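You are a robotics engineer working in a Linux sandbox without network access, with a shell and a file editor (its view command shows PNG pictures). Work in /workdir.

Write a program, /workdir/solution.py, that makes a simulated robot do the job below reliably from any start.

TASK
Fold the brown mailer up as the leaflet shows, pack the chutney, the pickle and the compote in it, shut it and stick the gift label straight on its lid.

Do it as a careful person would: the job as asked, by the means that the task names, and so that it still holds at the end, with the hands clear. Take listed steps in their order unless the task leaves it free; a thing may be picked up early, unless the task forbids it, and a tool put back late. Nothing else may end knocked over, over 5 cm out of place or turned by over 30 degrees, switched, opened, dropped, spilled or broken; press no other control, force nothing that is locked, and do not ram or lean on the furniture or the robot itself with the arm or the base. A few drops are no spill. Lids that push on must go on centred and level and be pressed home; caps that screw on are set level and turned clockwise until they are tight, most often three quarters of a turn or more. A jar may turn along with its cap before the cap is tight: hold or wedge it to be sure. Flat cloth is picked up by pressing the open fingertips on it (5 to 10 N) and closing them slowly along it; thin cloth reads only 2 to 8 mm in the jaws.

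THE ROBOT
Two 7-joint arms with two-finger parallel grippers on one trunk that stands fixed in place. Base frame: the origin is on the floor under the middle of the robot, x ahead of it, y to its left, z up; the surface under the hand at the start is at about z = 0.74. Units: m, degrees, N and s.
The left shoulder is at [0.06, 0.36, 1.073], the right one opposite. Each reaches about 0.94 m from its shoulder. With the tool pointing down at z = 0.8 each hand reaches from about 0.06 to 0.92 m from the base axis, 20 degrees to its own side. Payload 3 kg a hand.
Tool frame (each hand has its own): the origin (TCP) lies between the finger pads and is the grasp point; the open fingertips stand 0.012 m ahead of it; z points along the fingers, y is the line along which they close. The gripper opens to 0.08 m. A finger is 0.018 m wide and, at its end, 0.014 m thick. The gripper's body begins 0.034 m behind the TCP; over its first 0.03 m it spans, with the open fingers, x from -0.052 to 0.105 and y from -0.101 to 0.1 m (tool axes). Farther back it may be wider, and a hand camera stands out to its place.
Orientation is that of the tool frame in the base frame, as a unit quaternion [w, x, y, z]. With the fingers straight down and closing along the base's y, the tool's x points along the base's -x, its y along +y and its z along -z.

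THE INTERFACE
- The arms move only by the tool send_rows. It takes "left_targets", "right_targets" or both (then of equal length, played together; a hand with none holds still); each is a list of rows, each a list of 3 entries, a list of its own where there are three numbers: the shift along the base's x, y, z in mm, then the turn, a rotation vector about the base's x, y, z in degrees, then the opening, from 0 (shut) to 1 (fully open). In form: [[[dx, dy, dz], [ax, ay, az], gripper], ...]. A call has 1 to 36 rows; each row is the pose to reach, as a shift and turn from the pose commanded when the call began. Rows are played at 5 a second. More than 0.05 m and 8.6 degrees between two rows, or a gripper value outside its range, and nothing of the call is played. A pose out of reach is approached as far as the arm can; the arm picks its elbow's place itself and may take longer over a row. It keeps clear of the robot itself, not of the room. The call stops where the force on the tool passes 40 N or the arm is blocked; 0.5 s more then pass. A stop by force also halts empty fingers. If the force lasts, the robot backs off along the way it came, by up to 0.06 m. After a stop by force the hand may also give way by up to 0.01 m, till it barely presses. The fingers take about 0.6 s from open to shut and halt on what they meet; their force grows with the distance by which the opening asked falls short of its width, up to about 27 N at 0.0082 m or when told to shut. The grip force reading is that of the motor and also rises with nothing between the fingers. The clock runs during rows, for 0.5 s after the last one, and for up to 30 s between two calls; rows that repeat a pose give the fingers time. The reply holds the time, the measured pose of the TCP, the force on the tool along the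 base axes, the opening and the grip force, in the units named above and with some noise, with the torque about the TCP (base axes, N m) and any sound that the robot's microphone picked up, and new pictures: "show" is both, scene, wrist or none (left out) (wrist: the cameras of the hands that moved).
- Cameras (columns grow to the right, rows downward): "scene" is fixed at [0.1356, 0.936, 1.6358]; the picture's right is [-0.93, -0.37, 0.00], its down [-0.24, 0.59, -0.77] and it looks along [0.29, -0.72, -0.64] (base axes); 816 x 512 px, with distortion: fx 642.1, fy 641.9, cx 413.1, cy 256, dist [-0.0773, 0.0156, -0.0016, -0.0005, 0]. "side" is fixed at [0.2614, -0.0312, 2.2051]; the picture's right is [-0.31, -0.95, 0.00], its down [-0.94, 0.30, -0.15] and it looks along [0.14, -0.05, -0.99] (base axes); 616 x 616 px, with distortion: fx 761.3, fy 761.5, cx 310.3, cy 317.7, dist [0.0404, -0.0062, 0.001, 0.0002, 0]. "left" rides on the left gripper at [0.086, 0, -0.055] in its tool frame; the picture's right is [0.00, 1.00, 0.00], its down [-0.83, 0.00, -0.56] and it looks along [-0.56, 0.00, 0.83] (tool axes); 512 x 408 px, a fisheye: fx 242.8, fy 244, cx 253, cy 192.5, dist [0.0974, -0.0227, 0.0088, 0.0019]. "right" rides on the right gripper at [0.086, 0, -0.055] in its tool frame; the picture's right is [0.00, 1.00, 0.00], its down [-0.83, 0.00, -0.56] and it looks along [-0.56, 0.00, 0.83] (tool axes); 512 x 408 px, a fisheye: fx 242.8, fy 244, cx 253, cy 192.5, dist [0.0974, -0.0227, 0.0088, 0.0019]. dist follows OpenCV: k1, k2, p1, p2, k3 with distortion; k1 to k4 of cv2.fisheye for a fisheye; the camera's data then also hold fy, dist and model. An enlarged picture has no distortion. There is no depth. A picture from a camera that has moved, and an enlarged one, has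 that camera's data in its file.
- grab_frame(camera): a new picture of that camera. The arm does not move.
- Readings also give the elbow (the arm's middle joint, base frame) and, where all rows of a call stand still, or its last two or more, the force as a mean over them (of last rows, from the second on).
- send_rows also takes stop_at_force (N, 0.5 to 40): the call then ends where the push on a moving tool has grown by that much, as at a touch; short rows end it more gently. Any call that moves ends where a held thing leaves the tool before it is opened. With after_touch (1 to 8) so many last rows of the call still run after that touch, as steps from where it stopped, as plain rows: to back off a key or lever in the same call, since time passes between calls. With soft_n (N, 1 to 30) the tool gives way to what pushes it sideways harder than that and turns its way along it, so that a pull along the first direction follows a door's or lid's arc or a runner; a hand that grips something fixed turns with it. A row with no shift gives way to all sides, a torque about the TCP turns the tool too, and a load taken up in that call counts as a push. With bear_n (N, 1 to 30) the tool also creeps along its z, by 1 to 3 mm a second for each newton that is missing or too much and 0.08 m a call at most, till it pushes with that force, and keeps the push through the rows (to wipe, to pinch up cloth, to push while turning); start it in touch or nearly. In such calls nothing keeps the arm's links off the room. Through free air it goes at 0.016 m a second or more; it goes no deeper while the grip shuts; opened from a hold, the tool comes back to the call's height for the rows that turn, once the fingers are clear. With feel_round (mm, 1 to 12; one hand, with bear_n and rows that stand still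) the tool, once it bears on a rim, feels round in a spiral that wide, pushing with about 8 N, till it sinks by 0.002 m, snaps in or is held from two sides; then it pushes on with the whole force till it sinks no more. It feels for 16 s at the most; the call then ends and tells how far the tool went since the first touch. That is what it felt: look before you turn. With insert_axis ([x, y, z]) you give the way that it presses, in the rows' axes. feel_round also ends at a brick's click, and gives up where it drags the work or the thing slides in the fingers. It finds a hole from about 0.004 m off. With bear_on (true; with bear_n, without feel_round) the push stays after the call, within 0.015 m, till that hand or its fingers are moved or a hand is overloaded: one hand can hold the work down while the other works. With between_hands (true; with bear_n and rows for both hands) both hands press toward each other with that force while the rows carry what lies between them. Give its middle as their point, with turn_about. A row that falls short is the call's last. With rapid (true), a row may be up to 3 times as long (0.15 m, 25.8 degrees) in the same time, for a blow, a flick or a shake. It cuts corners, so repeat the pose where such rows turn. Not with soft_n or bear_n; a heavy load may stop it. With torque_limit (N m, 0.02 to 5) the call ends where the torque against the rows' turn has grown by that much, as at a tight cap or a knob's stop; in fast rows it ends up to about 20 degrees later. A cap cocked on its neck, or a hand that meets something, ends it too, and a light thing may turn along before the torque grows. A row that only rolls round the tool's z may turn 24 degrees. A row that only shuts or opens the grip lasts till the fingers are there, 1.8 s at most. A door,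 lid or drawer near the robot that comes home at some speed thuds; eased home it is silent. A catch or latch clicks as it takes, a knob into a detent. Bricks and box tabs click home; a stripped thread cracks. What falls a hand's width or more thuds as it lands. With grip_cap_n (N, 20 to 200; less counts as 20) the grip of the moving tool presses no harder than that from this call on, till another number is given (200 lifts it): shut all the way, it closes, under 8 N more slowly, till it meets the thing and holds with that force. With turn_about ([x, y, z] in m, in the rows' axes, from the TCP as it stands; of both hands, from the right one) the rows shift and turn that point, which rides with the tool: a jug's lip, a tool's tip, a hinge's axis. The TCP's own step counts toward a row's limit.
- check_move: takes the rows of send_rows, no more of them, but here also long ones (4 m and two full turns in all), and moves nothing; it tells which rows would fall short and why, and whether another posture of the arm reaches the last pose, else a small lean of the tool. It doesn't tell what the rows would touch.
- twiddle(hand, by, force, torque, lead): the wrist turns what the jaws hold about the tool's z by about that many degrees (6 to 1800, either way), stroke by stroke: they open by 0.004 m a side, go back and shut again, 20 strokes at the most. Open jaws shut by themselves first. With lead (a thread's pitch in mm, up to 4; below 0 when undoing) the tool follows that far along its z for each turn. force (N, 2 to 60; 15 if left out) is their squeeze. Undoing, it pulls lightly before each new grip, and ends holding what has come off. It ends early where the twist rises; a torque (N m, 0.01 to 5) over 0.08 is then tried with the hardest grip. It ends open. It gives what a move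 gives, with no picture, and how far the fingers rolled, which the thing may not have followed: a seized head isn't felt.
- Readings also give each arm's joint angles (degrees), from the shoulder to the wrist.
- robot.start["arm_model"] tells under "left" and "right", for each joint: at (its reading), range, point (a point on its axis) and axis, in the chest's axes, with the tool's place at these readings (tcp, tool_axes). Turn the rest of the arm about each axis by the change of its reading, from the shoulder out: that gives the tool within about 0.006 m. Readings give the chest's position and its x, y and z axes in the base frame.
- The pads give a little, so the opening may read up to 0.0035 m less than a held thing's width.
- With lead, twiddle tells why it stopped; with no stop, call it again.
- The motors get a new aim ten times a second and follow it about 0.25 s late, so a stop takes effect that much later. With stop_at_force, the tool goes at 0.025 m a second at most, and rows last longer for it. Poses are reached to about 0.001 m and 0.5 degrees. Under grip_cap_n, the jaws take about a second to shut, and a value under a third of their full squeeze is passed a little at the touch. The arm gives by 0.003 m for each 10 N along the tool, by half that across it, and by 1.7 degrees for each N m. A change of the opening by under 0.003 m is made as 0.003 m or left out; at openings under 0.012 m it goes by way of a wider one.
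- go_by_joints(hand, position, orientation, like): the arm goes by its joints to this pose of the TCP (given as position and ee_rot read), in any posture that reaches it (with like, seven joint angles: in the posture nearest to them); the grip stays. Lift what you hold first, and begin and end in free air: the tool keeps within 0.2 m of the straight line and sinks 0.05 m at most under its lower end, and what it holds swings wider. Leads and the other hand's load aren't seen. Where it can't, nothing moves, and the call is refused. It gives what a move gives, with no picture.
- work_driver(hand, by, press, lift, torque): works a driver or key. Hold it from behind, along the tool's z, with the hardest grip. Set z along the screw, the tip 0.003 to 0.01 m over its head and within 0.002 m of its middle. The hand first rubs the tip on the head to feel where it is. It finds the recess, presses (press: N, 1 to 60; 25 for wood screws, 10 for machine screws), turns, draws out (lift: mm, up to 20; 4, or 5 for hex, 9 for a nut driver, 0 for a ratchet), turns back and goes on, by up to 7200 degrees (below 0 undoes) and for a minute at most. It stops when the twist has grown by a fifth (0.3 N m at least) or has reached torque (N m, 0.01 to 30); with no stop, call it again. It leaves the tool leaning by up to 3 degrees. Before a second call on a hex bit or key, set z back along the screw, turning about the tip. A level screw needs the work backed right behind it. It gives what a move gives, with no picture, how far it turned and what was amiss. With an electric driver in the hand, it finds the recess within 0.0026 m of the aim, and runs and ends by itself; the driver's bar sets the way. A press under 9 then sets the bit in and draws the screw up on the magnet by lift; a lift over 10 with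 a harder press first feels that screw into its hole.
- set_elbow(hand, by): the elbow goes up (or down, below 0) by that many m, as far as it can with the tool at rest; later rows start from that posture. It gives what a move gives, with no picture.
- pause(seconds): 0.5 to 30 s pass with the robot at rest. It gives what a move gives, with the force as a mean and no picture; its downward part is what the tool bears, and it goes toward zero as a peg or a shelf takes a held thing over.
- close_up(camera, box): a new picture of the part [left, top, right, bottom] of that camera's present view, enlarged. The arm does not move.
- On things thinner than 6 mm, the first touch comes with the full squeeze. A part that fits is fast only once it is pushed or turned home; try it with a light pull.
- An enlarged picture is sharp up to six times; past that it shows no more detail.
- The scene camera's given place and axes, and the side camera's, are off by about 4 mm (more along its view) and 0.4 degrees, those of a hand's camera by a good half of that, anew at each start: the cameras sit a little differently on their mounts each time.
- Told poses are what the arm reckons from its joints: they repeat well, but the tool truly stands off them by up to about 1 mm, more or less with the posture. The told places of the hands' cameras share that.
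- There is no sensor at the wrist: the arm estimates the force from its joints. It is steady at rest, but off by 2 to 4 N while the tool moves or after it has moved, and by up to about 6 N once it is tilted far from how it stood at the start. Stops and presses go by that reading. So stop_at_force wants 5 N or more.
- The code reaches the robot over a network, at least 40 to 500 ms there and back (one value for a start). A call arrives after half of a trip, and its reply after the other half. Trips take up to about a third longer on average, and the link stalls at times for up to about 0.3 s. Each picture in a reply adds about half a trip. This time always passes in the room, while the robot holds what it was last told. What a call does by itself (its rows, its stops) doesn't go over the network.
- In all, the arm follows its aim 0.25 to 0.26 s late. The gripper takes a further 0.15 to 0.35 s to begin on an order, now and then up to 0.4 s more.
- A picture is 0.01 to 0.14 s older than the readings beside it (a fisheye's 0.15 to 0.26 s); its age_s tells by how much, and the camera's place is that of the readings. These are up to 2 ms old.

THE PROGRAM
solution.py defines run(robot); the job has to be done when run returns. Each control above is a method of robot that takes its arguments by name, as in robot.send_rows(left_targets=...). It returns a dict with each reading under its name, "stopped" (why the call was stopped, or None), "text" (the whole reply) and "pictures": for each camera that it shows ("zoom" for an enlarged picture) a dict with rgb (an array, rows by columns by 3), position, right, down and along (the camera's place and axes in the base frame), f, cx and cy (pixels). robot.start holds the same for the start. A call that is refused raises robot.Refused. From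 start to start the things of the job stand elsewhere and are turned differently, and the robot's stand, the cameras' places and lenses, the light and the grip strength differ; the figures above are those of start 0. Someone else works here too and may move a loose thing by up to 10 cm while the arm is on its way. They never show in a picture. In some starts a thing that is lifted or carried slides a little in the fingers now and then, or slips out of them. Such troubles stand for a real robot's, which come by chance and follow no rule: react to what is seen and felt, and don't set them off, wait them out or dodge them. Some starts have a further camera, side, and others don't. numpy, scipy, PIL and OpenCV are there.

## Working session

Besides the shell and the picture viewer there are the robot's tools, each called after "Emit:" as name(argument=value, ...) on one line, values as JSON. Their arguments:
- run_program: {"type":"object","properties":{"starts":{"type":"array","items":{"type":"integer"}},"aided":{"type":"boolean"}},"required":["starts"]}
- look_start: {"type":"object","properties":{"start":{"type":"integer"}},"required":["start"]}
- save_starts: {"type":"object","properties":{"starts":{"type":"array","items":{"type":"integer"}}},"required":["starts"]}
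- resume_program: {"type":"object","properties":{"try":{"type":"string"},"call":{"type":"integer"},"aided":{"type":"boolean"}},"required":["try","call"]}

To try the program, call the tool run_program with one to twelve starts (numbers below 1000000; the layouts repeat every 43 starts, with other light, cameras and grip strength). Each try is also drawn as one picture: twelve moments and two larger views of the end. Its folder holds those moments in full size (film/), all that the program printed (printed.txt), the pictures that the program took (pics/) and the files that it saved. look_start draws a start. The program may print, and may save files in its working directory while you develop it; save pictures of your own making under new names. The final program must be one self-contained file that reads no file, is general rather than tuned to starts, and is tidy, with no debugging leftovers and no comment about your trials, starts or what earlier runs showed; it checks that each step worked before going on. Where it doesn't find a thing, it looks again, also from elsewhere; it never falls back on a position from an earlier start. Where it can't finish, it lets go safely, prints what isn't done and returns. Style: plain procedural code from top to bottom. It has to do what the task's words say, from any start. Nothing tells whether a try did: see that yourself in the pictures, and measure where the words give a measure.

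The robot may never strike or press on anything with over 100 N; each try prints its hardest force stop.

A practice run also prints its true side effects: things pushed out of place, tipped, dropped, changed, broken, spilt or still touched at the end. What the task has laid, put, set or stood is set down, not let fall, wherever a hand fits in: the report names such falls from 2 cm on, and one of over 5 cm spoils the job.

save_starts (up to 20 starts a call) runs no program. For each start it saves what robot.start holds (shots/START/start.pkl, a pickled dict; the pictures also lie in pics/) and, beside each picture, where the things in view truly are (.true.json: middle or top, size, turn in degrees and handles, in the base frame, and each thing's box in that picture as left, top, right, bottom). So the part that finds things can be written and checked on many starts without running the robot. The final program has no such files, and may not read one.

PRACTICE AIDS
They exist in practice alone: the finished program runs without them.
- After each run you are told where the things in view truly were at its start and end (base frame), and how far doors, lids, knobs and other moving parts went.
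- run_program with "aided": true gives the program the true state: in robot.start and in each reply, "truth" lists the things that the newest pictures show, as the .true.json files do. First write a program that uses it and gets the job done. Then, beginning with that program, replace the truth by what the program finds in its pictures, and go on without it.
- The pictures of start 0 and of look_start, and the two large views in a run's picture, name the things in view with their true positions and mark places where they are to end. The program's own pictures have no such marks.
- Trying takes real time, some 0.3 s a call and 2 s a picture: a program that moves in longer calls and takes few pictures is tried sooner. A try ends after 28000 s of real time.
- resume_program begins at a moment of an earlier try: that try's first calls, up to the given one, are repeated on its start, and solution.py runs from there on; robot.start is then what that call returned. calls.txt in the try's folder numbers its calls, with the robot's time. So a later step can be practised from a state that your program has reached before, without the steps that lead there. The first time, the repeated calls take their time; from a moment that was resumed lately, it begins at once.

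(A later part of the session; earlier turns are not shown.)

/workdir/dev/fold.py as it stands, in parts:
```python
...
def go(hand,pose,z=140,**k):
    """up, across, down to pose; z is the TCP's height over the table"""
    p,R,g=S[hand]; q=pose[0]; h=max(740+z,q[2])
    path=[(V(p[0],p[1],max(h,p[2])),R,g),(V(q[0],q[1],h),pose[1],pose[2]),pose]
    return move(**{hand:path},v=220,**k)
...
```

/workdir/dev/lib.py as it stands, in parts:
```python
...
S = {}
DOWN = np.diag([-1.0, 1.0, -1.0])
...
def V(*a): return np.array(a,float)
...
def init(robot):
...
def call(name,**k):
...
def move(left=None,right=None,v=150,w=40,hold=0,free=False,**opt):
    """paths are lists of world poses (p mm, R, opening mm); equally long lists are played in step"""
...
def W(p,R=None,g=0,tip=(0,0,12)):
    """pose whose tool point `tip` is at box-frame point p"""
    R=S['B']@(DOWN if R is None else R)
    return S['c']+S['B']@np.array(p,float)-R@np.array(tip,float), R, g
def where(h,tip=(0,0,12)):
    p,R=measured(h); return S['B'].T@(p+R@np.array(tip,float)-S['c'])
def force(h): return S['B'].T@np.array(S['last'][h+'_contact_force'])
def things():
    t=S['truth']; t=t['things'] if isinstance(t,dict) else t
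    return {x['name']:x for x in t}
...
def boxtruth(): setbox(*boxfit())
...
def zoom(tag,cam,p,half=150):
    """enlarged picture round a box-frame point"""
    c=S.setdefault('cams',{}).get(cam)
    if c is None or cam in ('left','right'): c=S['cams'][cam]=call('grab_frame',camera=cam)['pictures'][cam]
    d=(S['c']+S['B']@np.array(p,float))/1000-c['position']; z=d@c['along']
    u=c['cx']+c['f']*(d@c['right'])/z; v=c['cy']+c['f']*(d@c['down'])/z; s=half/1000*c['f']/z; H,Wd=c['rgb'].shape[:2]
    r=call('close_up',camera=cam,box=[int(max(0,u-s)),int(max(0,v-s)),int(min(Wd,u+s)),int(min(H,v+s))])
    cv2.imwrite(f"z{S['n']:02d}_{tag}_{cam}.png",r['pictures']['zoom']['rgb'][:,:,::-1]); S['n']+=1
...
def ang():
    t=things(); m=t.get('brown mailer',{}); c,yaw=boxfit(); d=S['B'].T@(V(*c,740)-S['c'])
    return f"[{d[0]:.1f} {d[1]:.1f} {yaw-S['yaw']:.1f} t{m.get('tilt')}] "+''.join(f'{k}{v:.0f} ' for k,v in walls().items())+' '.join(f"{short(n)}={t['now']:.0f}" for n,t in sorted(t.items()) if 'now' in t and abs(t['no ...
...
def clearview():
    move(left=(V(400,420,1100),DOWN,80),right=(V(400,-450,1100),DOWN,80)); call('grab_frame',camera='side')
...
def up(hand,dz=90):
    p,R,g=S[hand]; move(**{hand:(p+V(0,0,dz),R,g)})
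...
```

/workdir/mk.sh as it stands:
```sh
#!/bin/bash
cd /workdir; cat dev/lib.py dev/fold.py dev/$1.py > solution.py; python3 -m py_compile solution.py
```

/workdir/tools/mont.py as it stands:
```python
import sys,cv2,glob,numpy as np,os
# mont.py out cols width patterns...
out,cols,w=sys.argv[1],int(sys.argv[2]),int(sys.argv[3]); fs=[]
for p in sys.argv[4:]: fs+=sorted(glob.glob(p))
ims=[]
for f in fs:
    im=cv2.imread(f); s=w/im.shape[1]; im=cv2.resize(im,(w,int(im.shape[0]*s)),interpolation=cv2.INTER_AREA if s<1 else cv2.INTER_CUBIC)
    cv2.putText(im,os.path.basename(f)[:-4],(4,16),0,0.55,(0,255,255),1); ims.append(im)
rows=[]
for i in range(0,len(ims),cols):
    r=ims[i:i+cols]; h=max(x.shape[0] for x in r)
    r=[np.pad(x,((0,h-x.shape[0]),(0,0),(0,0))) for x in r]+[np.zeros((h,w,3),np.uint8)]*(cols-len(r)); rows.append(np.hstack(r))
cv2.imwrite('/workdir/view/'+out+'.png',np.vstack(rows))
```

View /workdir/start0/pics/000_scene.png

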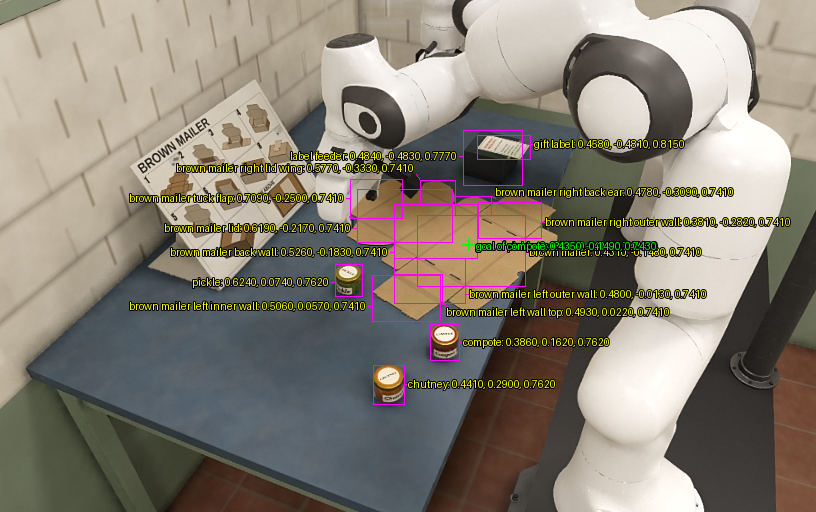

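View /workdir/view/leaf.png

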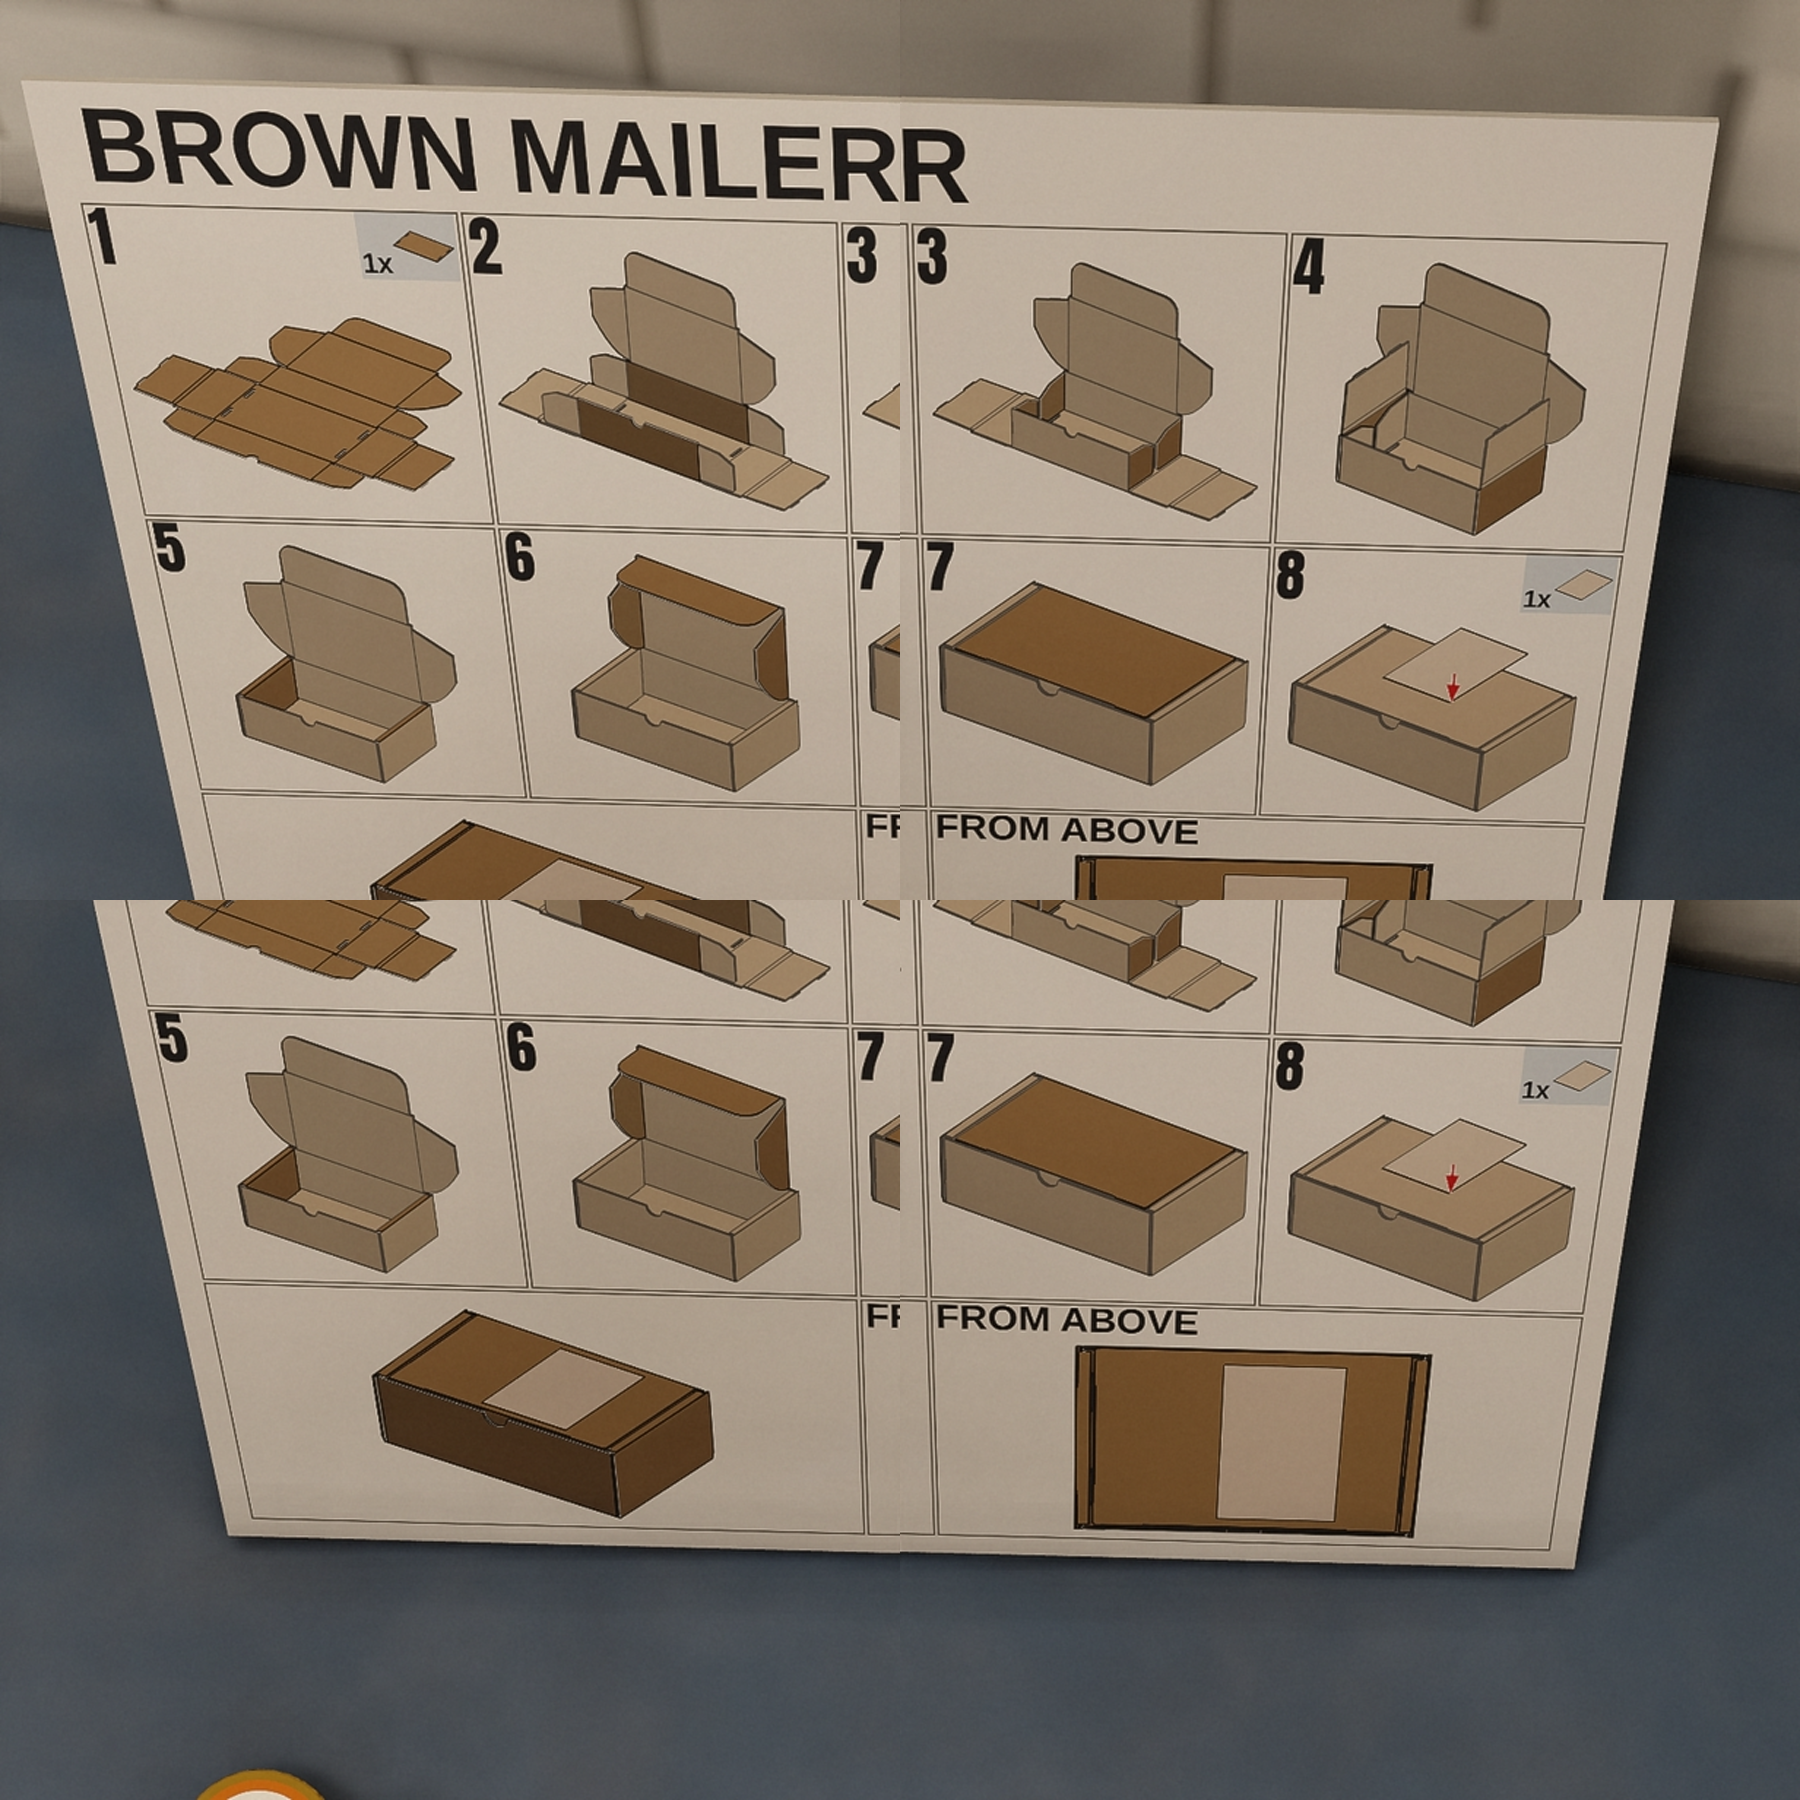

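View /workdir/runs/060_start12/film/11_290s.png

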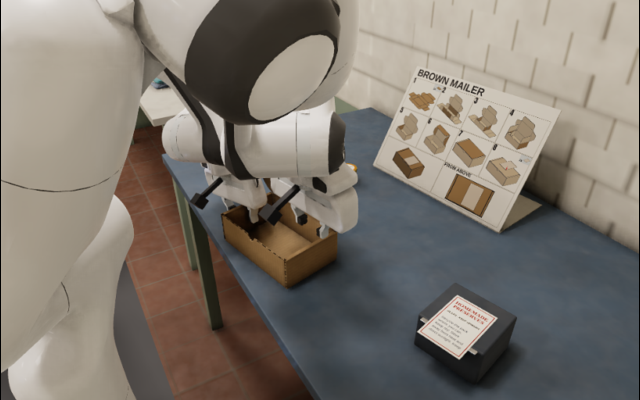

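```bash
cd /workdir; cat >> dev/fold.py <<'EOF'
def jar(n,x,y):
    c=np.array(S['jars'][n]['centre'])*1000; R=S['B']@DOWN
    go('left',(V(c[0],c[1],740+42),R,80),z=170); f0=force('left'); move(left=(S['left'][0],R,0),hold=3); print(n,S['last']['left_opening'],S['last']['left_grasp_force'])
    up('left',90); call('pause',seconds=1); print(force('left')-f0)
    move(left=[W((-20,200,120),DOWN,0),W((x,y,120),DOWN,0),W((x,y,40),DOWN,0)]); f0=force('left')
    r=move(left=[W((x,y,32),DOWN,0)],v=30); print(where('left'),force('left')-f0)
    move(left=(*S['left'][:2],60),hold=3); move(left=W((x,y,62),DOWN,60))
def jarsat():
    call('grab_frame',camera='side'); t=things()
    print({n:((S['B'].T@(np.array(t[n]['centre'])*1000-S['c'])).round(0).tolist(),t[n].get('tilt')) for n in ('chutney','pickle','compote') if n in t},ang())
def pack():
    jar('chutney',4,0)
    move(left=[W((-42,0,62),DOWN,24),W((-42,0,30),DOWN,24)]); move(left=[W((0,0,30),DOWN,24)],v=60); print(force('left')); move(left=[W((-10,0,32),DOWN,24),W((-10,0,120),DOWN,80)])
    jar('pickle',-24,30)
    move(left=[W((-24,-18,62),DOWN,0),W((-24,-18,30),DOWN,0)],v=100); move(left=[W((-24,17,30),DOWN,0)],v=60); print(force('left')); move(left=[W((-24,8,32),DOWN,0),W((-24,8,120),DOWN,80)])
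    jar('compote',-24,-33); up('left',60)
EOF
cat > dev/e24.py <<'EOF'
def run(robot):
    init(robot); up('left'); clearview(); boxtruth(); t=dict(things()); call('grab_frame',camera='scene'); t.update(things())
    print(ang()); zoom('a','scene',(0,0,80),200); zoom('a','side',(0,0,80),200)
    for n,x in t.items():
        if 'mailer' not in n or 'inside' in n: print(n,{a:b for a,b in x.items() if a not in('name','box')})
    S['jars']=t
    pack()
    clearview(); jarsat(); zoom('a','side',(0,0,80),200)
EOF
./mk.sh e24
```

```text
(no output)
```

Emit:
resume_program(try="060_start12", call=142, aided=true)

```text
start 12: the program ran to its end; ended at 365 s after 43 calls; force stops 8, the hardest at 61 N; side effects: none; picture: runs/061_start12/film.png
truly, at the start (base frame, m): brown mailer middle [0.461, -0.05, 0.741], turned -81.0 degrees; chutney middle [0.749, 0.117, 0.762], turned -11.0 degrees; brown mailer inside top [0.465, -0.05, 0.743], turned -81.0 degrees; pickle middle [0.563, 0.342, 0.762], turned -173.0 degrees; compote middle [0.644, 0.242, 0.762], turned -111.0 degrees; gift label middle [0.583, -0.459, 0.815], turned -76.0 degrees; brown mailer left inner wall middle [0.426, 0.165, 0.742], turned to 0.0 degrees (shut 90.0, open 0.0); brown mailer left back ear middle [0.538, 0.099, 0.742], turned to 0.0 degrees (shut 90.0, open 0.0); brown mailer left wall top middle [0.432, 0.128, 0.742], turned to 0.0 degrees (shut 90.0, open 0.0); brown mailer left outer wall middle [0.438, 0.091, 0.742], turned to 0.0 degrees (shut 90.0, open 0.0); brown mailer right wall top middle [0.491, -0.229, 0.742], turned to 0.0 degrees (shut 90.0, open 0.0); brown mailer right outer wall middle [0.485, -0.191, 0.742], turned to 0.0 degrees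 (shut 90.0, open 0.0); brown mailer right inner wall middle [0.497, -0.265, 0.742], turned to 0.0 degrees (shut 90.0, open 0.0); brown mailer left lid wing middle [0.64, 0.104, 0.742], turned to 0.0 degrees (shut 90.0, open 0.0); brown mailer right front ear middle [0.385, -0.2, 0.741], turned to 0.0 degrees (shut 90.0, open 0.0); brown mailer right back ear middle [0.582, -0.167, 0.742], turned to 0.0 degrees (shut 90.0, open 0.0)
truly, at the end (base frame, m): brown mailer middle [0.418, -0.276, 0.741], turned -69.0 degrees; chutney middle [0.491, -0.062, 0.762], turned -7.0 degrees; brown mailer inside top [0.422, -0.274, 0.743], turned -69.0 degrees; pickle middle [0.457, -0.008, 0.762], turned 153.0 degrees; compote middle [0.447, -0.094, 0.762], turned -108.0 degrees; gift label middle [0.583, -0.459, 0.815], turned -76.0 degrees; brown mailer tuck flap middle [0.418, -0.276, 0.957], turned to -0.1 degrees (shut 90.0, open 0.0); brown mailer right lid wing middle [0.499, -0.376, 0.871], turned to -1.2 degrees (shut 90.0, open 0.0); brown mailer lid middle [0.454, -0.262, 0.87], turned to 23.1 degrees (shut 90.0, open 0.0); brown mailer right wall top middle [0.456, -0.374, 0.811], turned to 88.7 degrees (shut 90.0, open 0.0); brown mailer right front ear middle [0.422, -0.387, 0.775], turned to 89.6 degrees (shut 90.0, open 0.0); brown mailer right outer wall middle [0.457, -0.377, 0.776], turned to 89.6 degrees (shut 90.0, open 0.0); brown mailer right inner wall middle [0.455, -0.37, 0.777], turned to 90.7 degrees (shut 90.0, open 0.0); brown mailer right back ear middle [0.49, -0.361, 0.774], turned to 89.6 degrees (shut 90.0, open 0.0); brown mailer front wall middle [0.356, -0.3, 0.776], turned to 89.6 degrees (shut 90.0, open 0.0); brown mailer left lid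 wing middle [0.409, -0.147, 0.871], turned to 0.4 degrees (shut 90.0, open 0.0)
truly, parts that move: brown mailer left inner wall turns from 90 (shut) to 0 (open) degrees: 0 at the start, 0 to 141.1 on the way, 86.2 at the end; brown mailer left back ear turns from 90 (shut) to 0 (open) degrees: 0 at the start, 0 to 90.3 on the way, 89.6 at the end; brown mailer left wall top turns from 90 (shut) to 0 (open) degrees: 0 at the start, -2.8 to 93.4 on the way, 93.2 at the end; brown mailer left outer wall turns from 90 (shut) to 0 (open) degrees: 0 at the start, 0 to 90.5 on the way, 89.6 at the end; brown mailer right wall top turns from 90 (shut) to 0 (open) degrees: 0 at the start, -2.7 to 89.1 on the way, 88.7 at the end; brown mailer right outer wall turns from 90 (shut) to 0 (open) degrees: 0 at the start, 0 to 90.5 on the way, 89.6 at the end; brown mailer right inner wall turns from 90 (shut) to 0 (open) degrees: 0 at the start, 0 to 140.8 on the way, 90.7 at the end; brown mailer left lid wing turns from 90 (shut) to 0 (open) degrees: 0 at the start, -5.6 to 7.3 on the way, 0.4 at the end
resume match 0.3464101615137968
[0.0 0.0 0.0 t0] F89 L89 row=90 rwt=89
chutney {'centre': [0.749, 0.118, 0.762], 'size': [0.052, 0.052, 0.045], 'yaw': -11.0, 'tilt': 0, 'foot_top_z': [0.74, 0.785]}
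brown mailer inside {'top': [0.467, -0.053, 0.743], 'size': [0.172, 0.106], 'yaw': -77.0}
pickle {'centre': [0.563, 0.342, 0.762], 'size': [0.052, 0.052, 0.045], 'yaw': -173.0, 'tilt': 0, 'foot_top_z': [0.74, 0.785]}
compote {'centre': [0.644, 0.242, 0.762], 'size': [0.052, 0.052, 0.045], 'yaw': -111.0, 'tilt': 0, 'foot_top_z': [0.74, 0.785]}
gift label {'centre': [0.583, -0.459, 0.815], 'size': [0.076, 0.114, 0.0], 'yaw': -76.0, 'tilt': 0, 'foot_top_z': [0.814, 0.816]}
label feeder {'centre': [0.608, -0.453, 0.777], 'size': [0.12, 0.118, 0.075], 'yaw': -76.0, 'tilt': 0, 'foot_top_z': [0.74, 0.815]}
chutney 0.0513 30.2
[ 0.3  1.9 -0.8]
  STOP stopped in row 22 (left hand): the force on the tool passed its limit at 40 N (the reading
  STOP stopped in row 6 (left hand): the force on the tool passed its limit at 46 N (the readings
[ 7.4 -5.8 79.6] [0.  0.1 2.6]
  STOP stopped in row 4 (left hand): the force on the tool passed its limit at 61 N (the readings
  STOP stopped in row 5 (left hand): the force on the tool passed its limit at 44 N (the readings
[0.5 0.7 6.2]
  STOP stopped in row 4 (left hand): the force on the tool passed its limit at 40 N (the readings
pickle 0.0513 30.4
[-0.1 -0.1 -0.5]
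[-23.7  29.7  35.1] [-1.2  1.  10.1]
[-0.1 -0.7 -0.1]
compote 0.0516 29.9
[-0.1 -0.2 -2.8]
[-23.4 -34.   30.6] [ 0.3  0.9 -0.3]
{'chutney': ([26.0, -14.0, 22.0], 0), 'pickle': ([4.0, 46.0, 22.0], 0), 'compote': ([-24.0, -35.0, 22.0], 0)} [-93.1 -206.3 8.3 t0] B91 F89 L114 FRONT=90 LID=23 riw=91 row=90 rwt=89
```

View /workdir/runs/061_start12/film.png

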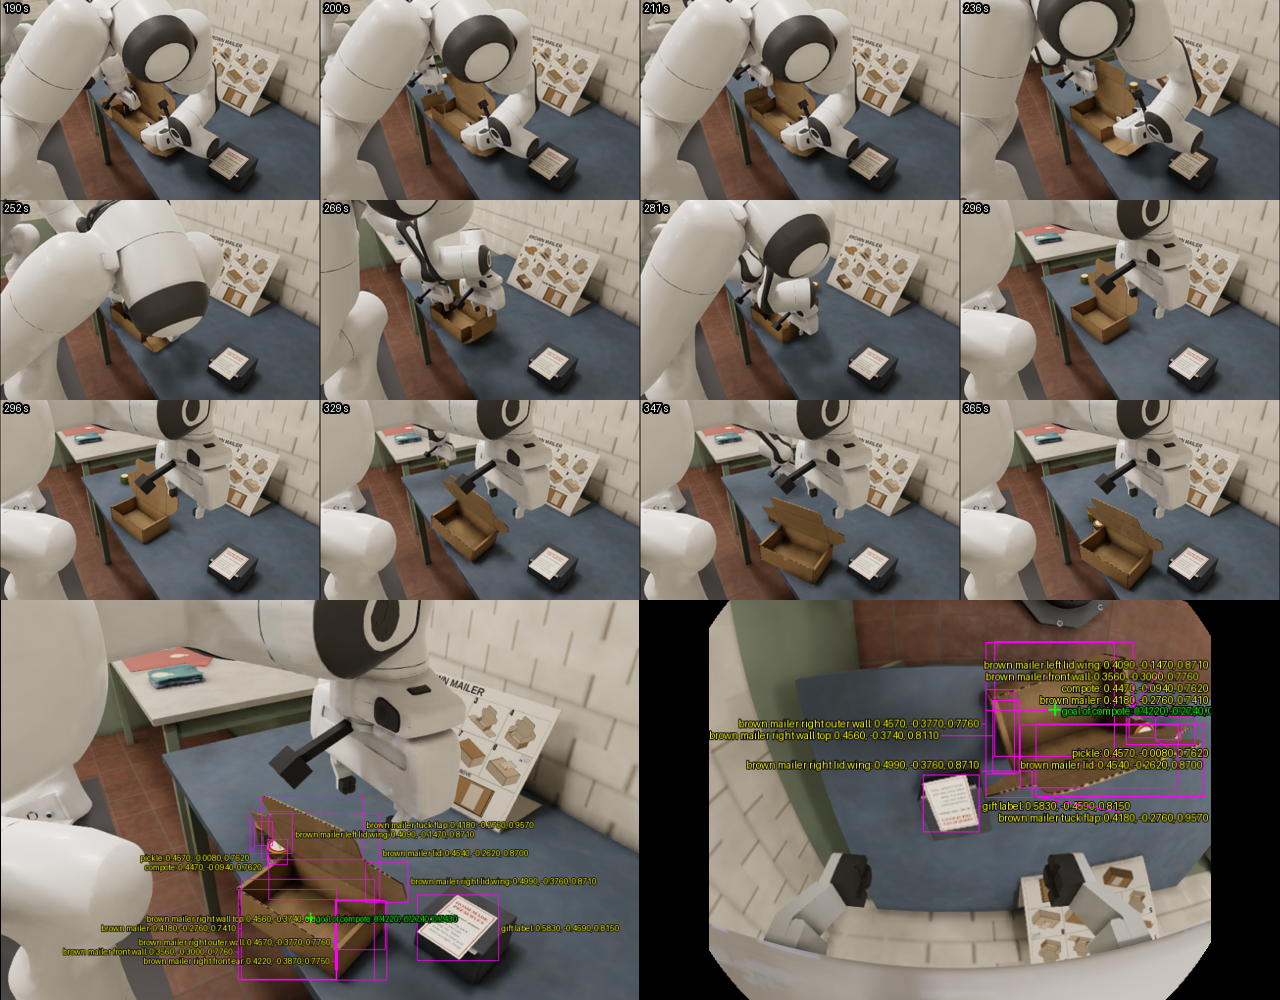

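```bash
cd /workdir; python3 - <<'EOF'
s=open('dev/fold.py').read()
s=s.replace("""    go('left',(V(c[0],c[1],740+42),R,80),z=170); f0""","""    b=S['B'].T@(c-S['c']); via=[W((-30,290,120),DOWN,80),W((b[0],max(290,b[1]),120),DOWN,80)]
    move(left=via+[W((b[0],b[1],120),DOWN,80),(V(c[0],c[1],740+42),R,80)],v=220); f0""")
s=s.replace("move(left=[W((-20,200,120),DOWN,0),","move(left=[(p,R,0) for p,R,g in via[::-1]]+[")
open('dev/fold.py','w').write(s)
EOF
sed -i '/for n,x in t.items/,+1d' dev/e24.py; ./mk.sh e24
```

```text
(no output)
```

Emit:
resume_program(try="060_start12", call=142, aided=true)

```text
start 12: the program ran to its end; ended at 370 s after 43 calls; force stops 0; side effects: none; picture: runs/062_start12/film.png
truly, at the start (base frame, m): brown mailer middle [0.461, -0.05, 0.741], turned -81.0 degrees; chutney middle [0.749, 0.117, 0.762], turned -11.0 degrees; brown mailer inside top [0.465, -0.05, 0.743], turned -81.0 degrees; pickle middle [0.563, 0.342, 0.762], turned -173.0 degrees; compote middle [0.644, 0.242, 0.762], turned -111.0 degrees; gift label middle [0.583, -0.459, 0.815], turned -76.0 degrees; brown mailer left inner wall middle [0.426, 0.165, 0.742], turned to 0.0 degrees (shut 90.0, open 0.0); brown mailer left back ear middle [0.538, 0.099, 0.742], turned to 0.0 degrees (shut 90.0, open 0.0); brown mailer left wall top middle [0.432, 0.128, 0.742], turned to 0.0 degrees (shut 90.0, open 0.0); brown mailer left outer wall middle [0.438, 0.091, 0.742], turned to 0.0 degrees (shut 90.0, open 0.0); brown mailer right wall top middle [0.491, -0.229, 0.742], turned to 0.0 degrees (shut 90.0, open 0.0); brown mailer right outer wall middle [0.485, -0.191, 0.742], turned to 0.0 degrees (shut 90.0, open 0.0); brown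 mailer right inner wall middle [0.497, -0.265, 0.742], turned to 0.0 degrees (shut 90.0, open 0.0); brown mailer left lid wing middle [0.64, 0.104, 0.742], turned to 0.0 degrees (shut 90.0, open 0.0); brown mailer right front ear middle [0.385, -0.2, 0.741], turned to 0.0 degrees (shut 90.0, open 0.0); brown mailer right back ear middle [0.582, -0.167, 0.742], turned to 0.0 degrees (shut 90.0, open 0.0)
truly, at the end (base frame, m): brown mailer middle [0.464, -0.051, 0.741], turned -77.0 degrees; chutney middle [0.494, -0.044, 0.765], turned -12.0 degrees; brown mailer inside top [0.468, -0.05, 0.743], turned -77.0 degrees; pickle middle [0.429, -0.005, 0.765], turned -174.0 degrees; compote middle [0.447, -0.093, 0.765], turned -111.0 degrees; gift label middle [0.583, -0.459, 0.815], turned -76.0 degrees; label feeder middle [0.608, -0.453, 0.777], turned -76.0 degrees; brown mailer right lid wing middle [0.557, -0.156, 0.877], turned to -0.8 degrees (shut 90.0, open 0.0); brown mailer left lid wing middle [0.504, 0.084, 0.877], turned to -1.4 degrees (shut 90.0, open 0.0); brown mailer right wall top middle [0.486, -0.153, 0.811], turned to 89.0 degrees (shut 90.0, open 0.0); brown mailer right front ear middle [0.451, -0.161, 0.775], turned to 89.6 degrees (shut 90.0, open 0.0); brown mailer right outer wall middle [0.487, -0.157, 0.776], turned to 89.6 degrees (shut 90.0, open 0.0); brown mailer right inner wall middle [0.486, -0.15, 0.777], turned to 90.4 degrees (shut 90.0, open 0.0)
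truly, parts that move: brown mailer left inner wall turns from 90 (shut) to 0 (open) degrees: 0 at the start, 0 to 91.8 on the way, 91.8 at the end; brown mailer left back ear turns from 90 (shut) to 0 (open) degrees: 0 at the start, 0 to 89.6 on the way, 89.6 at the end; brown mailer left wall top turns from 90 (shut) to 0 (open) degrees: 0 at the start, 0 to 87.6 on the way, 87.6 at the end; brown mailer left outer wall turns from 90 (shut) to 0 (open) degrees: 0 at the start, 0 to 89.6 on the way, 89.6 at the end; brown mailer right wall top turns from 90 (shut) to 0 (open) degrees: 0 at the start, 0 to 89 on the way, 89 at the end; brown mailer right outer wall turns from 90 (shut) to 0 (open) degrees: 0 at the start, 0 to 89.6 on the way, 89.6 at the end; brown mailer right inner wall turns from 90 (shut) to 0 (open) degrees: 0 at the start, 0 to 90.4 on the way, 90.4 at the end; brown mailer left lid wing turns from 90 (shut) to 0 (open) degrees: 0 at the start, -1.4 to 0 on the way, -1.4 at the end
resume match 0.3464101615137968
[0.0 0.0 0.0 t0] F89 L89 riw=90 row=90 rwt=89
chutney 0.0513 30.2
[ 1.2  0.9 -0.7]
[ 4.2 -0.  36.4] [-1.6  1.1 10.1]
[-1.4  1.5  1. ]
pickle 0.0513 30.1
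[-0.1 -0.6 -2.8]
[-23.9  30.4  32.3] [0.1 0.4 4.1]
[-0.3 -0.3  2. ]
compote 0.0513 29.8
[-0.2  0.1 -1.4]
[-23.8 -32.9  32.6] [-1.  1.  3.]
{'chutney': ([33.0, 3.0, 25.0], 0), 'pickle': ([-22.0, 55.0, 25.0], 0), 'compote': ([-24.0, -34.0, 25.0], 0)} [1.5 3.3 -0.3 t0] F89 L89 riw=90 row=90 rwt=89
```

```bash
cd /workdir; tail -4 runs/062_start12/calls.txt
cat >> dev/fold.py <<'EOF'
def lid():
    t=things(); g=lambda n: t.get('brown mailer '+n,{}).get('now')
    return f"lid {g('lid')} tuck {g('tuck flap')} wings {g('left lid wing')} {g('right lid wing')} box {ang().split(']')[0]}"
EOF
cat > dev/e25.py <<'EOF'
def run(robot):
    init(robot); move(right=(V(250,-600,1100),DOWN,80)); call('grab_frame',camera='side'); boxtruth(); zoom('a','scene',(40,0,170),110); print(lid())
    tip=(9,0,12)
    go('left',W((75,0,247),DOWN,0,tip),z=310)
    for x,z in ((55,247),(35,243),(15,238),(-5,228),(-25,213),(-42,195),(-55,175),(-63,155),(-66,135),(-62,115)):
        move(left=W((x,0,z),DOWN,0,tip),v=80); print(x,z,force('left'),lid())
    zoom('a','scene',(0,0,130),150)
    move(left=W((-90,0,150),DOWN,0,tip),v=80); up('left',150); print(lid())
EOF
./mk.sh e25
```

```text
182 369.6 s send_rows
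183 369.7 s grab_frame
184 369.9 s grab_frame
185 370.1 s close_up
```

Emit:
resume_program(try="062_start12", call=185, aided=true)

```text
start 12: the program ran to its end; ended at 389 s after 18 calls; force stops 0; side effects: none; picture: runs/063_start12/film.png
truly, at the start (base frame, m): brown mailer middle [0.461, -0.05, 0.741], turned -81.0 degrees; chutney middle [0.749, 0.117, 0.762], turned -11.0 degrees; brown mailer inside top [0.465, -0.05, 0.743], turned -81.0 degrees; pickle middle [0.563, 0.342, 0.762], turned -173.0 degrees; compote middle [0.644, 0.242, 0.762], turned -111.0 degrees; gift label middle [0.583, -0.459, 0.815], turned -76.0 degrees; brown mailer left inner wall middle [0.426, 0.165, 0.742], turned to 0.0 degrees (shut 90.0, open 0.0); brown mailer left back ear middle [0.538, 0.099, 0.742], turned to 0.0 degrees (shut 90.0, open 0.0); brown mailer left wall top middle [0.432, 0.128, 0.742], turned to 0.0 degrees (shut 90.0, open 0.0); brown mailer left outer wall middle [0.438, 0.091, 0.742], turned to 0.0 degrees (shut 90.0, open 0.0); brown mailer right wall top middle [0.491, -0.229, 0.742], turned to 0.0 degrees (shut 90.0, open 0.0); brown mailer right outer wall middle [0.485, -0.191, 0.742], turned to 0.0 degrees (shut 90.0, open 0.0); brown mailer right inner wall middle [0.497, -0.265, 0.742], turned to 0.0 degrees (shut 90.0, open 0.0); brown mailer left lid wing middle [0.64, 0.104, 0.742], turned to 0.0 degrees (shut 90.0, open 0.0); brown mailer right front ear middle [0.385, -0.2, 0.741], turned to 0.0 degrees (shut 90.0, open 0.0); brown mailer right back ear middle [0.582, -0.167, 0.742], turned to 0.0 degrees (shut 90.0, open 0.0)
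truly, at the end (base frame, m): brown mailer middle [0.4, -0.055, 0.741], turned -51.0 degrees; chutney middle [0.419, -0.04, 0.765], turned 18.0 degrees; brown mailer inside top [0.403, -0.053, 0.743], turned -51.0 degrees; pickle middle [0.568, 0.348, 0.762], turned -178.0 degrees; compote middle [0.398, -0.101, 0.765], turned -84.0 degrees; gift label middle [0.583, -0.459, 0.815], turned -76.0 degrees; brown mailer tuck flap middle [0.375, -0.076, 0.939], turned to 1.4 degrees (shut 90.0, open 0.0); brown mailer lid middle [0.42, -0.039, 0.862], turned to 35.8 degrees (shut 90.0, open 0.0); brown mailer right lid wing middle [0.499, -0.133, 0.864], turned to -3.6 degrees (shut 90.0, open 0.0); brown mailer left lid wing middle [0.343, 0.057, 0.865], turned to -4.7 degrees (shut 90.0, open 0.0); brown mailer right wall top middle [0.467, -0.137, 0.811], turned to 89.9 degrees (shut 90.0, open 0.0); brown mailer left wall top middle [0.333, 0.026, 0.811], turned to 89.0 degrees (shut 90.0, open 0.0); brown mailer front wall middle [0.348, -0.098, 0.776], turned to 89.6 degrees (shut 90.0, open 0.0); brown mailer back wall middle [0.451, -0.014, 0.776], turned to 91.1 degrees (shut 90.0, open 0.0); brown mailer right inner wall middle [0.464, -0.134, 0.777], turned to 89.5 degrees (shut 90.0, open 0.0); brown mailer right outer wall middle [0.469, -0.139, 0.776], turned to 89.6 degrees (shut 90.0, open 0.0)
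truly, parts that move: brown mailer left inner wall turns from 90 (shut) to 0 (open) degrees: 0 at the start, 0 to 91.8 on the way, 91.8 at the end; brown mailer left back ear turns from 90 (shut) to 0 (open) degrees: 0 at the start, 0 to 89.6 on the way, 89.6 at the end; brown mailer left wall top turns from 90 (shut) to 0 (open) degrees: 0 at the start, 0 to 89.9 on the way, 89 at the end; brown mailer left outer wall turns from 90 (shut) to 0 (open) degrees: 0 at the start, 0 to 89.6 on the way, 89.6 at the end; brown mailer right wall top turns from 90 (shut) to 0 (open) degrees: 0 at the start, 0 to 90.8 on the way, 89.9 at the end; brown mailer right outer wall turns from 90 (shut) to 0 (open) degrees: 0 at the start, 0 to 89.6 on the way, 89.6 at the end; brown mailer right inner wall turns from 90 (shut) to 0 (open) degrees: 0 at the start, 0 to 90.4 on the way, 89.5 at the end; brown mailer left lid wing turns from 90 (shut) to 0 (open) degrees: 0 at the start, -17.7 to 0 on the way, -4.7 at the end
resume match 1.5444441502636699
lid None tuck None wings -1.4 None box [0.0 0.0 0.0 t0
55 247 [-0.5  0.9  0.7] lid 4.1 tuck 0.0 wings -1.4 -0.8 box [0.1 -0.0 -0.0 t0
35 243 [0.9 1.1 0.8] lid 9.1 tuck 1.3 wings -1.4 -0.8 box [0.1 -0.0 -0.0 t0
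15 238 [0.8 1.3 0.3] lid 9.8 tuck 1.5 wings -1.4 -0.8 box [-0.4 0.1 0.1 t5
-5 228 [1.  1.3 0.9] lid 9.8 tuck 1.5 wings -1.4 -0.8 box [-2.4 0.2 -0.3 t12
-25 213 [0.9 1.4 2.3] lid 15.7 tuck 1.5 wings -1.4 -0.8 box [-2.7 -0.0 0.0 t15
-42 195 [0.7 1.9 1.4] lid 28.6 tuck 1.5 wings -1.4 -0.8 box [-2.1 -0.2 -0.0 t13
-55 175 [1.2 1.6 2. ] lid 40.1 tuck 1.5 wings -1.4 -0.8 box [-1.7 0.1 -0.1 t12
-63 155 [1.3 0.6 1.8] lid 50.7 tuck 1.5 wings -5.4 -4.0 box [-1.0 -0.1 -0.2 t10
-66 135 [ 0.6 -0.4  3. ] lid 60.4 tuck 1.5 wings -11.9 -10.7 box [-1.0 -0.1 -0.2 t7
-62 115 [0.9 1.6 2.2] lid 69.5 tuck 1.5 wings -17.7 -16.6 box [-4.0 0.9 -0.0 t0
lid 35.8 tuck 1.4 wings -4.7 -3.6 box [-67.1 13.1 26.4 t0
```

View /workdir/runs/063_start12/film.png

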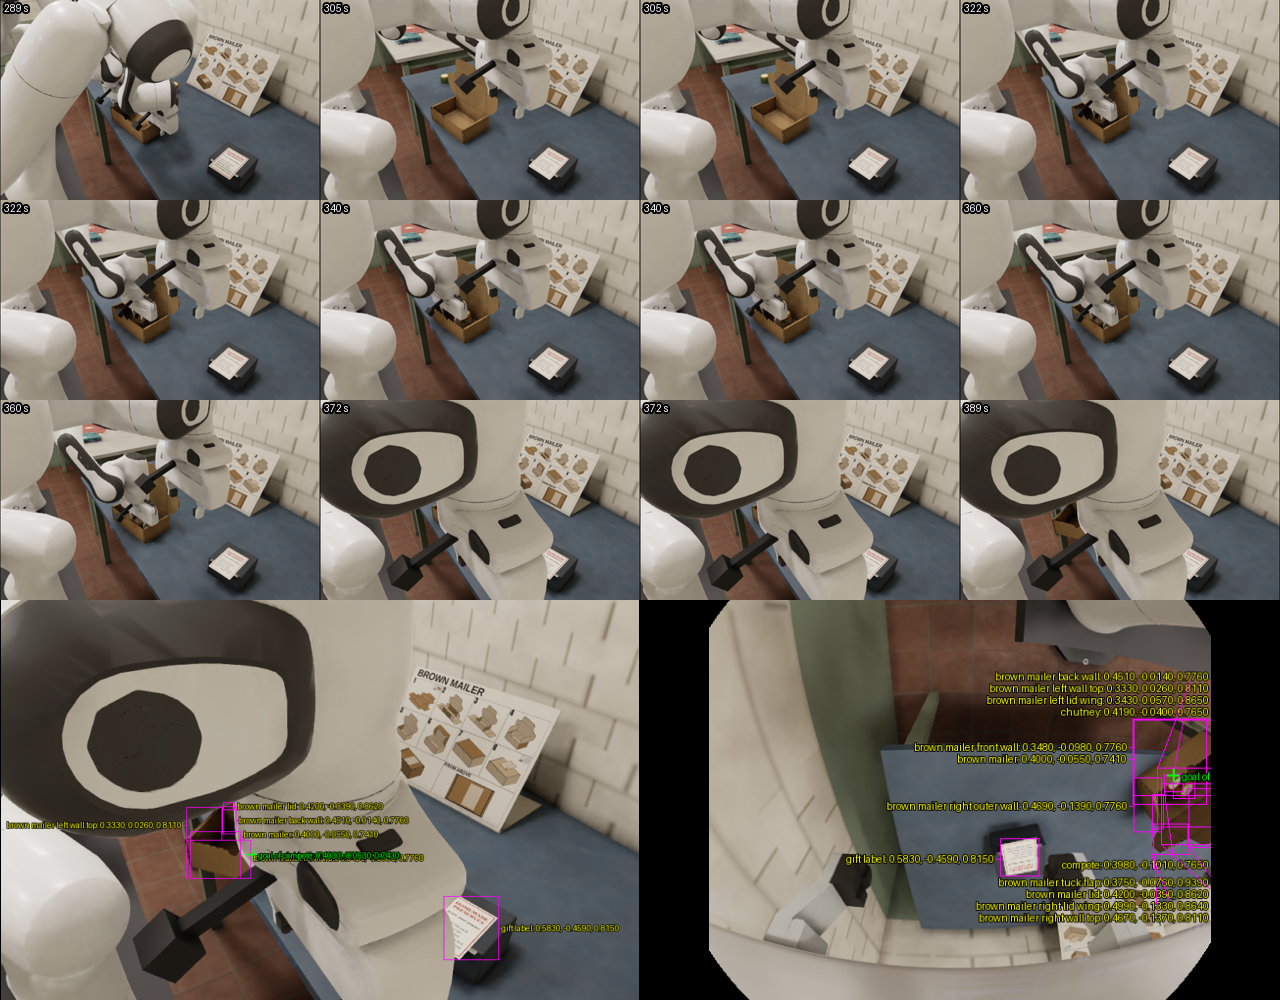

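```bash
cd /workdir; ls runs/063_start12 runs/063_start12/pics; cat runs/063_start12/calls.txt | sed -n '140,190p' | tr '\n' ';'; echo; sed -n '140,190p' runs/062_start12/calls.txt | tr '\n' ';'
```

```text
runs/063_start12:
calls.txt
film
film.png
log.jsonl
pics
printed.txt
solution.py
state.jsonl
z00_a_scene.png
z01_a_scene.png

runs/063_start12/pics:
228_zoom.json
228_zoom.png
230_side.json
230_side.png
231_scene.json
231_scene.png
232_zoom.json
232_zoom.png
244_zoom.json
244_zoom.png
140 288.0 s send_rows;141 289.2 s send_rows;142 290.4 s send_rows;143 291.6 s send_rows;144 295.8 s send_rows;145 296.0 s grab_frame;146 296.2 s grab_frame;147 296.5 s grab_frame;148 296.7 s close_up;149 296.9 s grab_frame;150 297.1 s close_up;151 303.1 s send_rows;152 305.1 s send_rows;153 306.5 s send_rows;154 308.2 s pause;155 315.2 s send_rows;156 316.3 s send_rows;157 318.1 s send_rows;158 318.9 s send_rows;159 320.4 s send_rows;160 321.8 s send_rows;161 323.2 s send_rows;162 327.3 s send_rows;163 329.1 s send_rows;164 330.4 s send_rows;165 332.0 s pause;166 336.9 s send_rows;167 337.9 s send_rows;168 339.9 s send_rows;169 340.8 s send_rows;170 342.4 s send_rows;171 343.6 s send_rows;172 345.1 s send_rows;173 349.3 s send_rows;174 351.1 s send_rows;175 352.4 s send_rows;176 354.0 s pause;177 359.8 s send_rows;178 360.8 s send_rows;179 362.4 s send_rows;180 363.3 s send_rows;181 364.3 s send_rows;182 368.7 s send_rows;183 368.9 s grab_frame;184 369.1 s grab_frame;185 369.2 s close_up;186 371.6 s send_rows;187 371.7 s grab_frame;188 371.9 s grab_frame;189 372.1 s close_up;190 375.6 s send_rows;
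140 288.0 s send_rows;141 289.2 s send_rows;142 290.4 s send_rows;143 291.6 s send_rows;144 295.8 s send_rows;145 296.0 s grab_frame;146 296.2 s grab_frame;147 296.5 s grab_frame;148 296.7 s close_up;149 296.9 s grab_frame;150 297.1 s close_up;151 303.1 s send_rows;152 305.1 s send_rows;153 306.5 s send_rows;154 308.2 s pause;155 315.2 s send_rows;156 316.3 s send_rows;157 318.5 s send_rows;158 319.4 s send_rows;159 320.8 s send_rows;160 322.2 s send_rows;161 323.7 s send_rows;162 327.7 s send_rows;163 329.5 s send_rows;164 330.8 s send_rows;165 332.4 s pause;166 337.2 s send_rows;167 338.3 s send_rows;168 339.9 s send_rows;169 340.8 s send_rows;170 342.4 s send_rows;171 343.6 s send_rows;172 345.1 s send_rows;173 349.3 s send_rows;174 351.3 s send_rows;175 352.5 s send_rows;176 354.2 s pause;177 360.0 s send_rows;178 361.0 s send_rows;179 362.8 s send_rows;180 363.6 s send_rows;181 364.7 s send_rows;182 369.6 s send_rows;183 369.7 s grab_frame;184 369.9 s grab_frame;185 370.1 s close_up;
```

```bash
cd /workdir; python3 tools/mont.py m 3 500 runs/062_start12/z02_a_side.png runs/063_start12/pics/228_zoom.png runs/063_start12/pics/244_zoom.png; ls runs/062_start12
```

```text
calls.txt
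film
film.png
log.jsonl
pics
printed.txt
solution.py
state.jsonl
z00_a_scene.png
z01_a_side.png
z02_a_side.png
```

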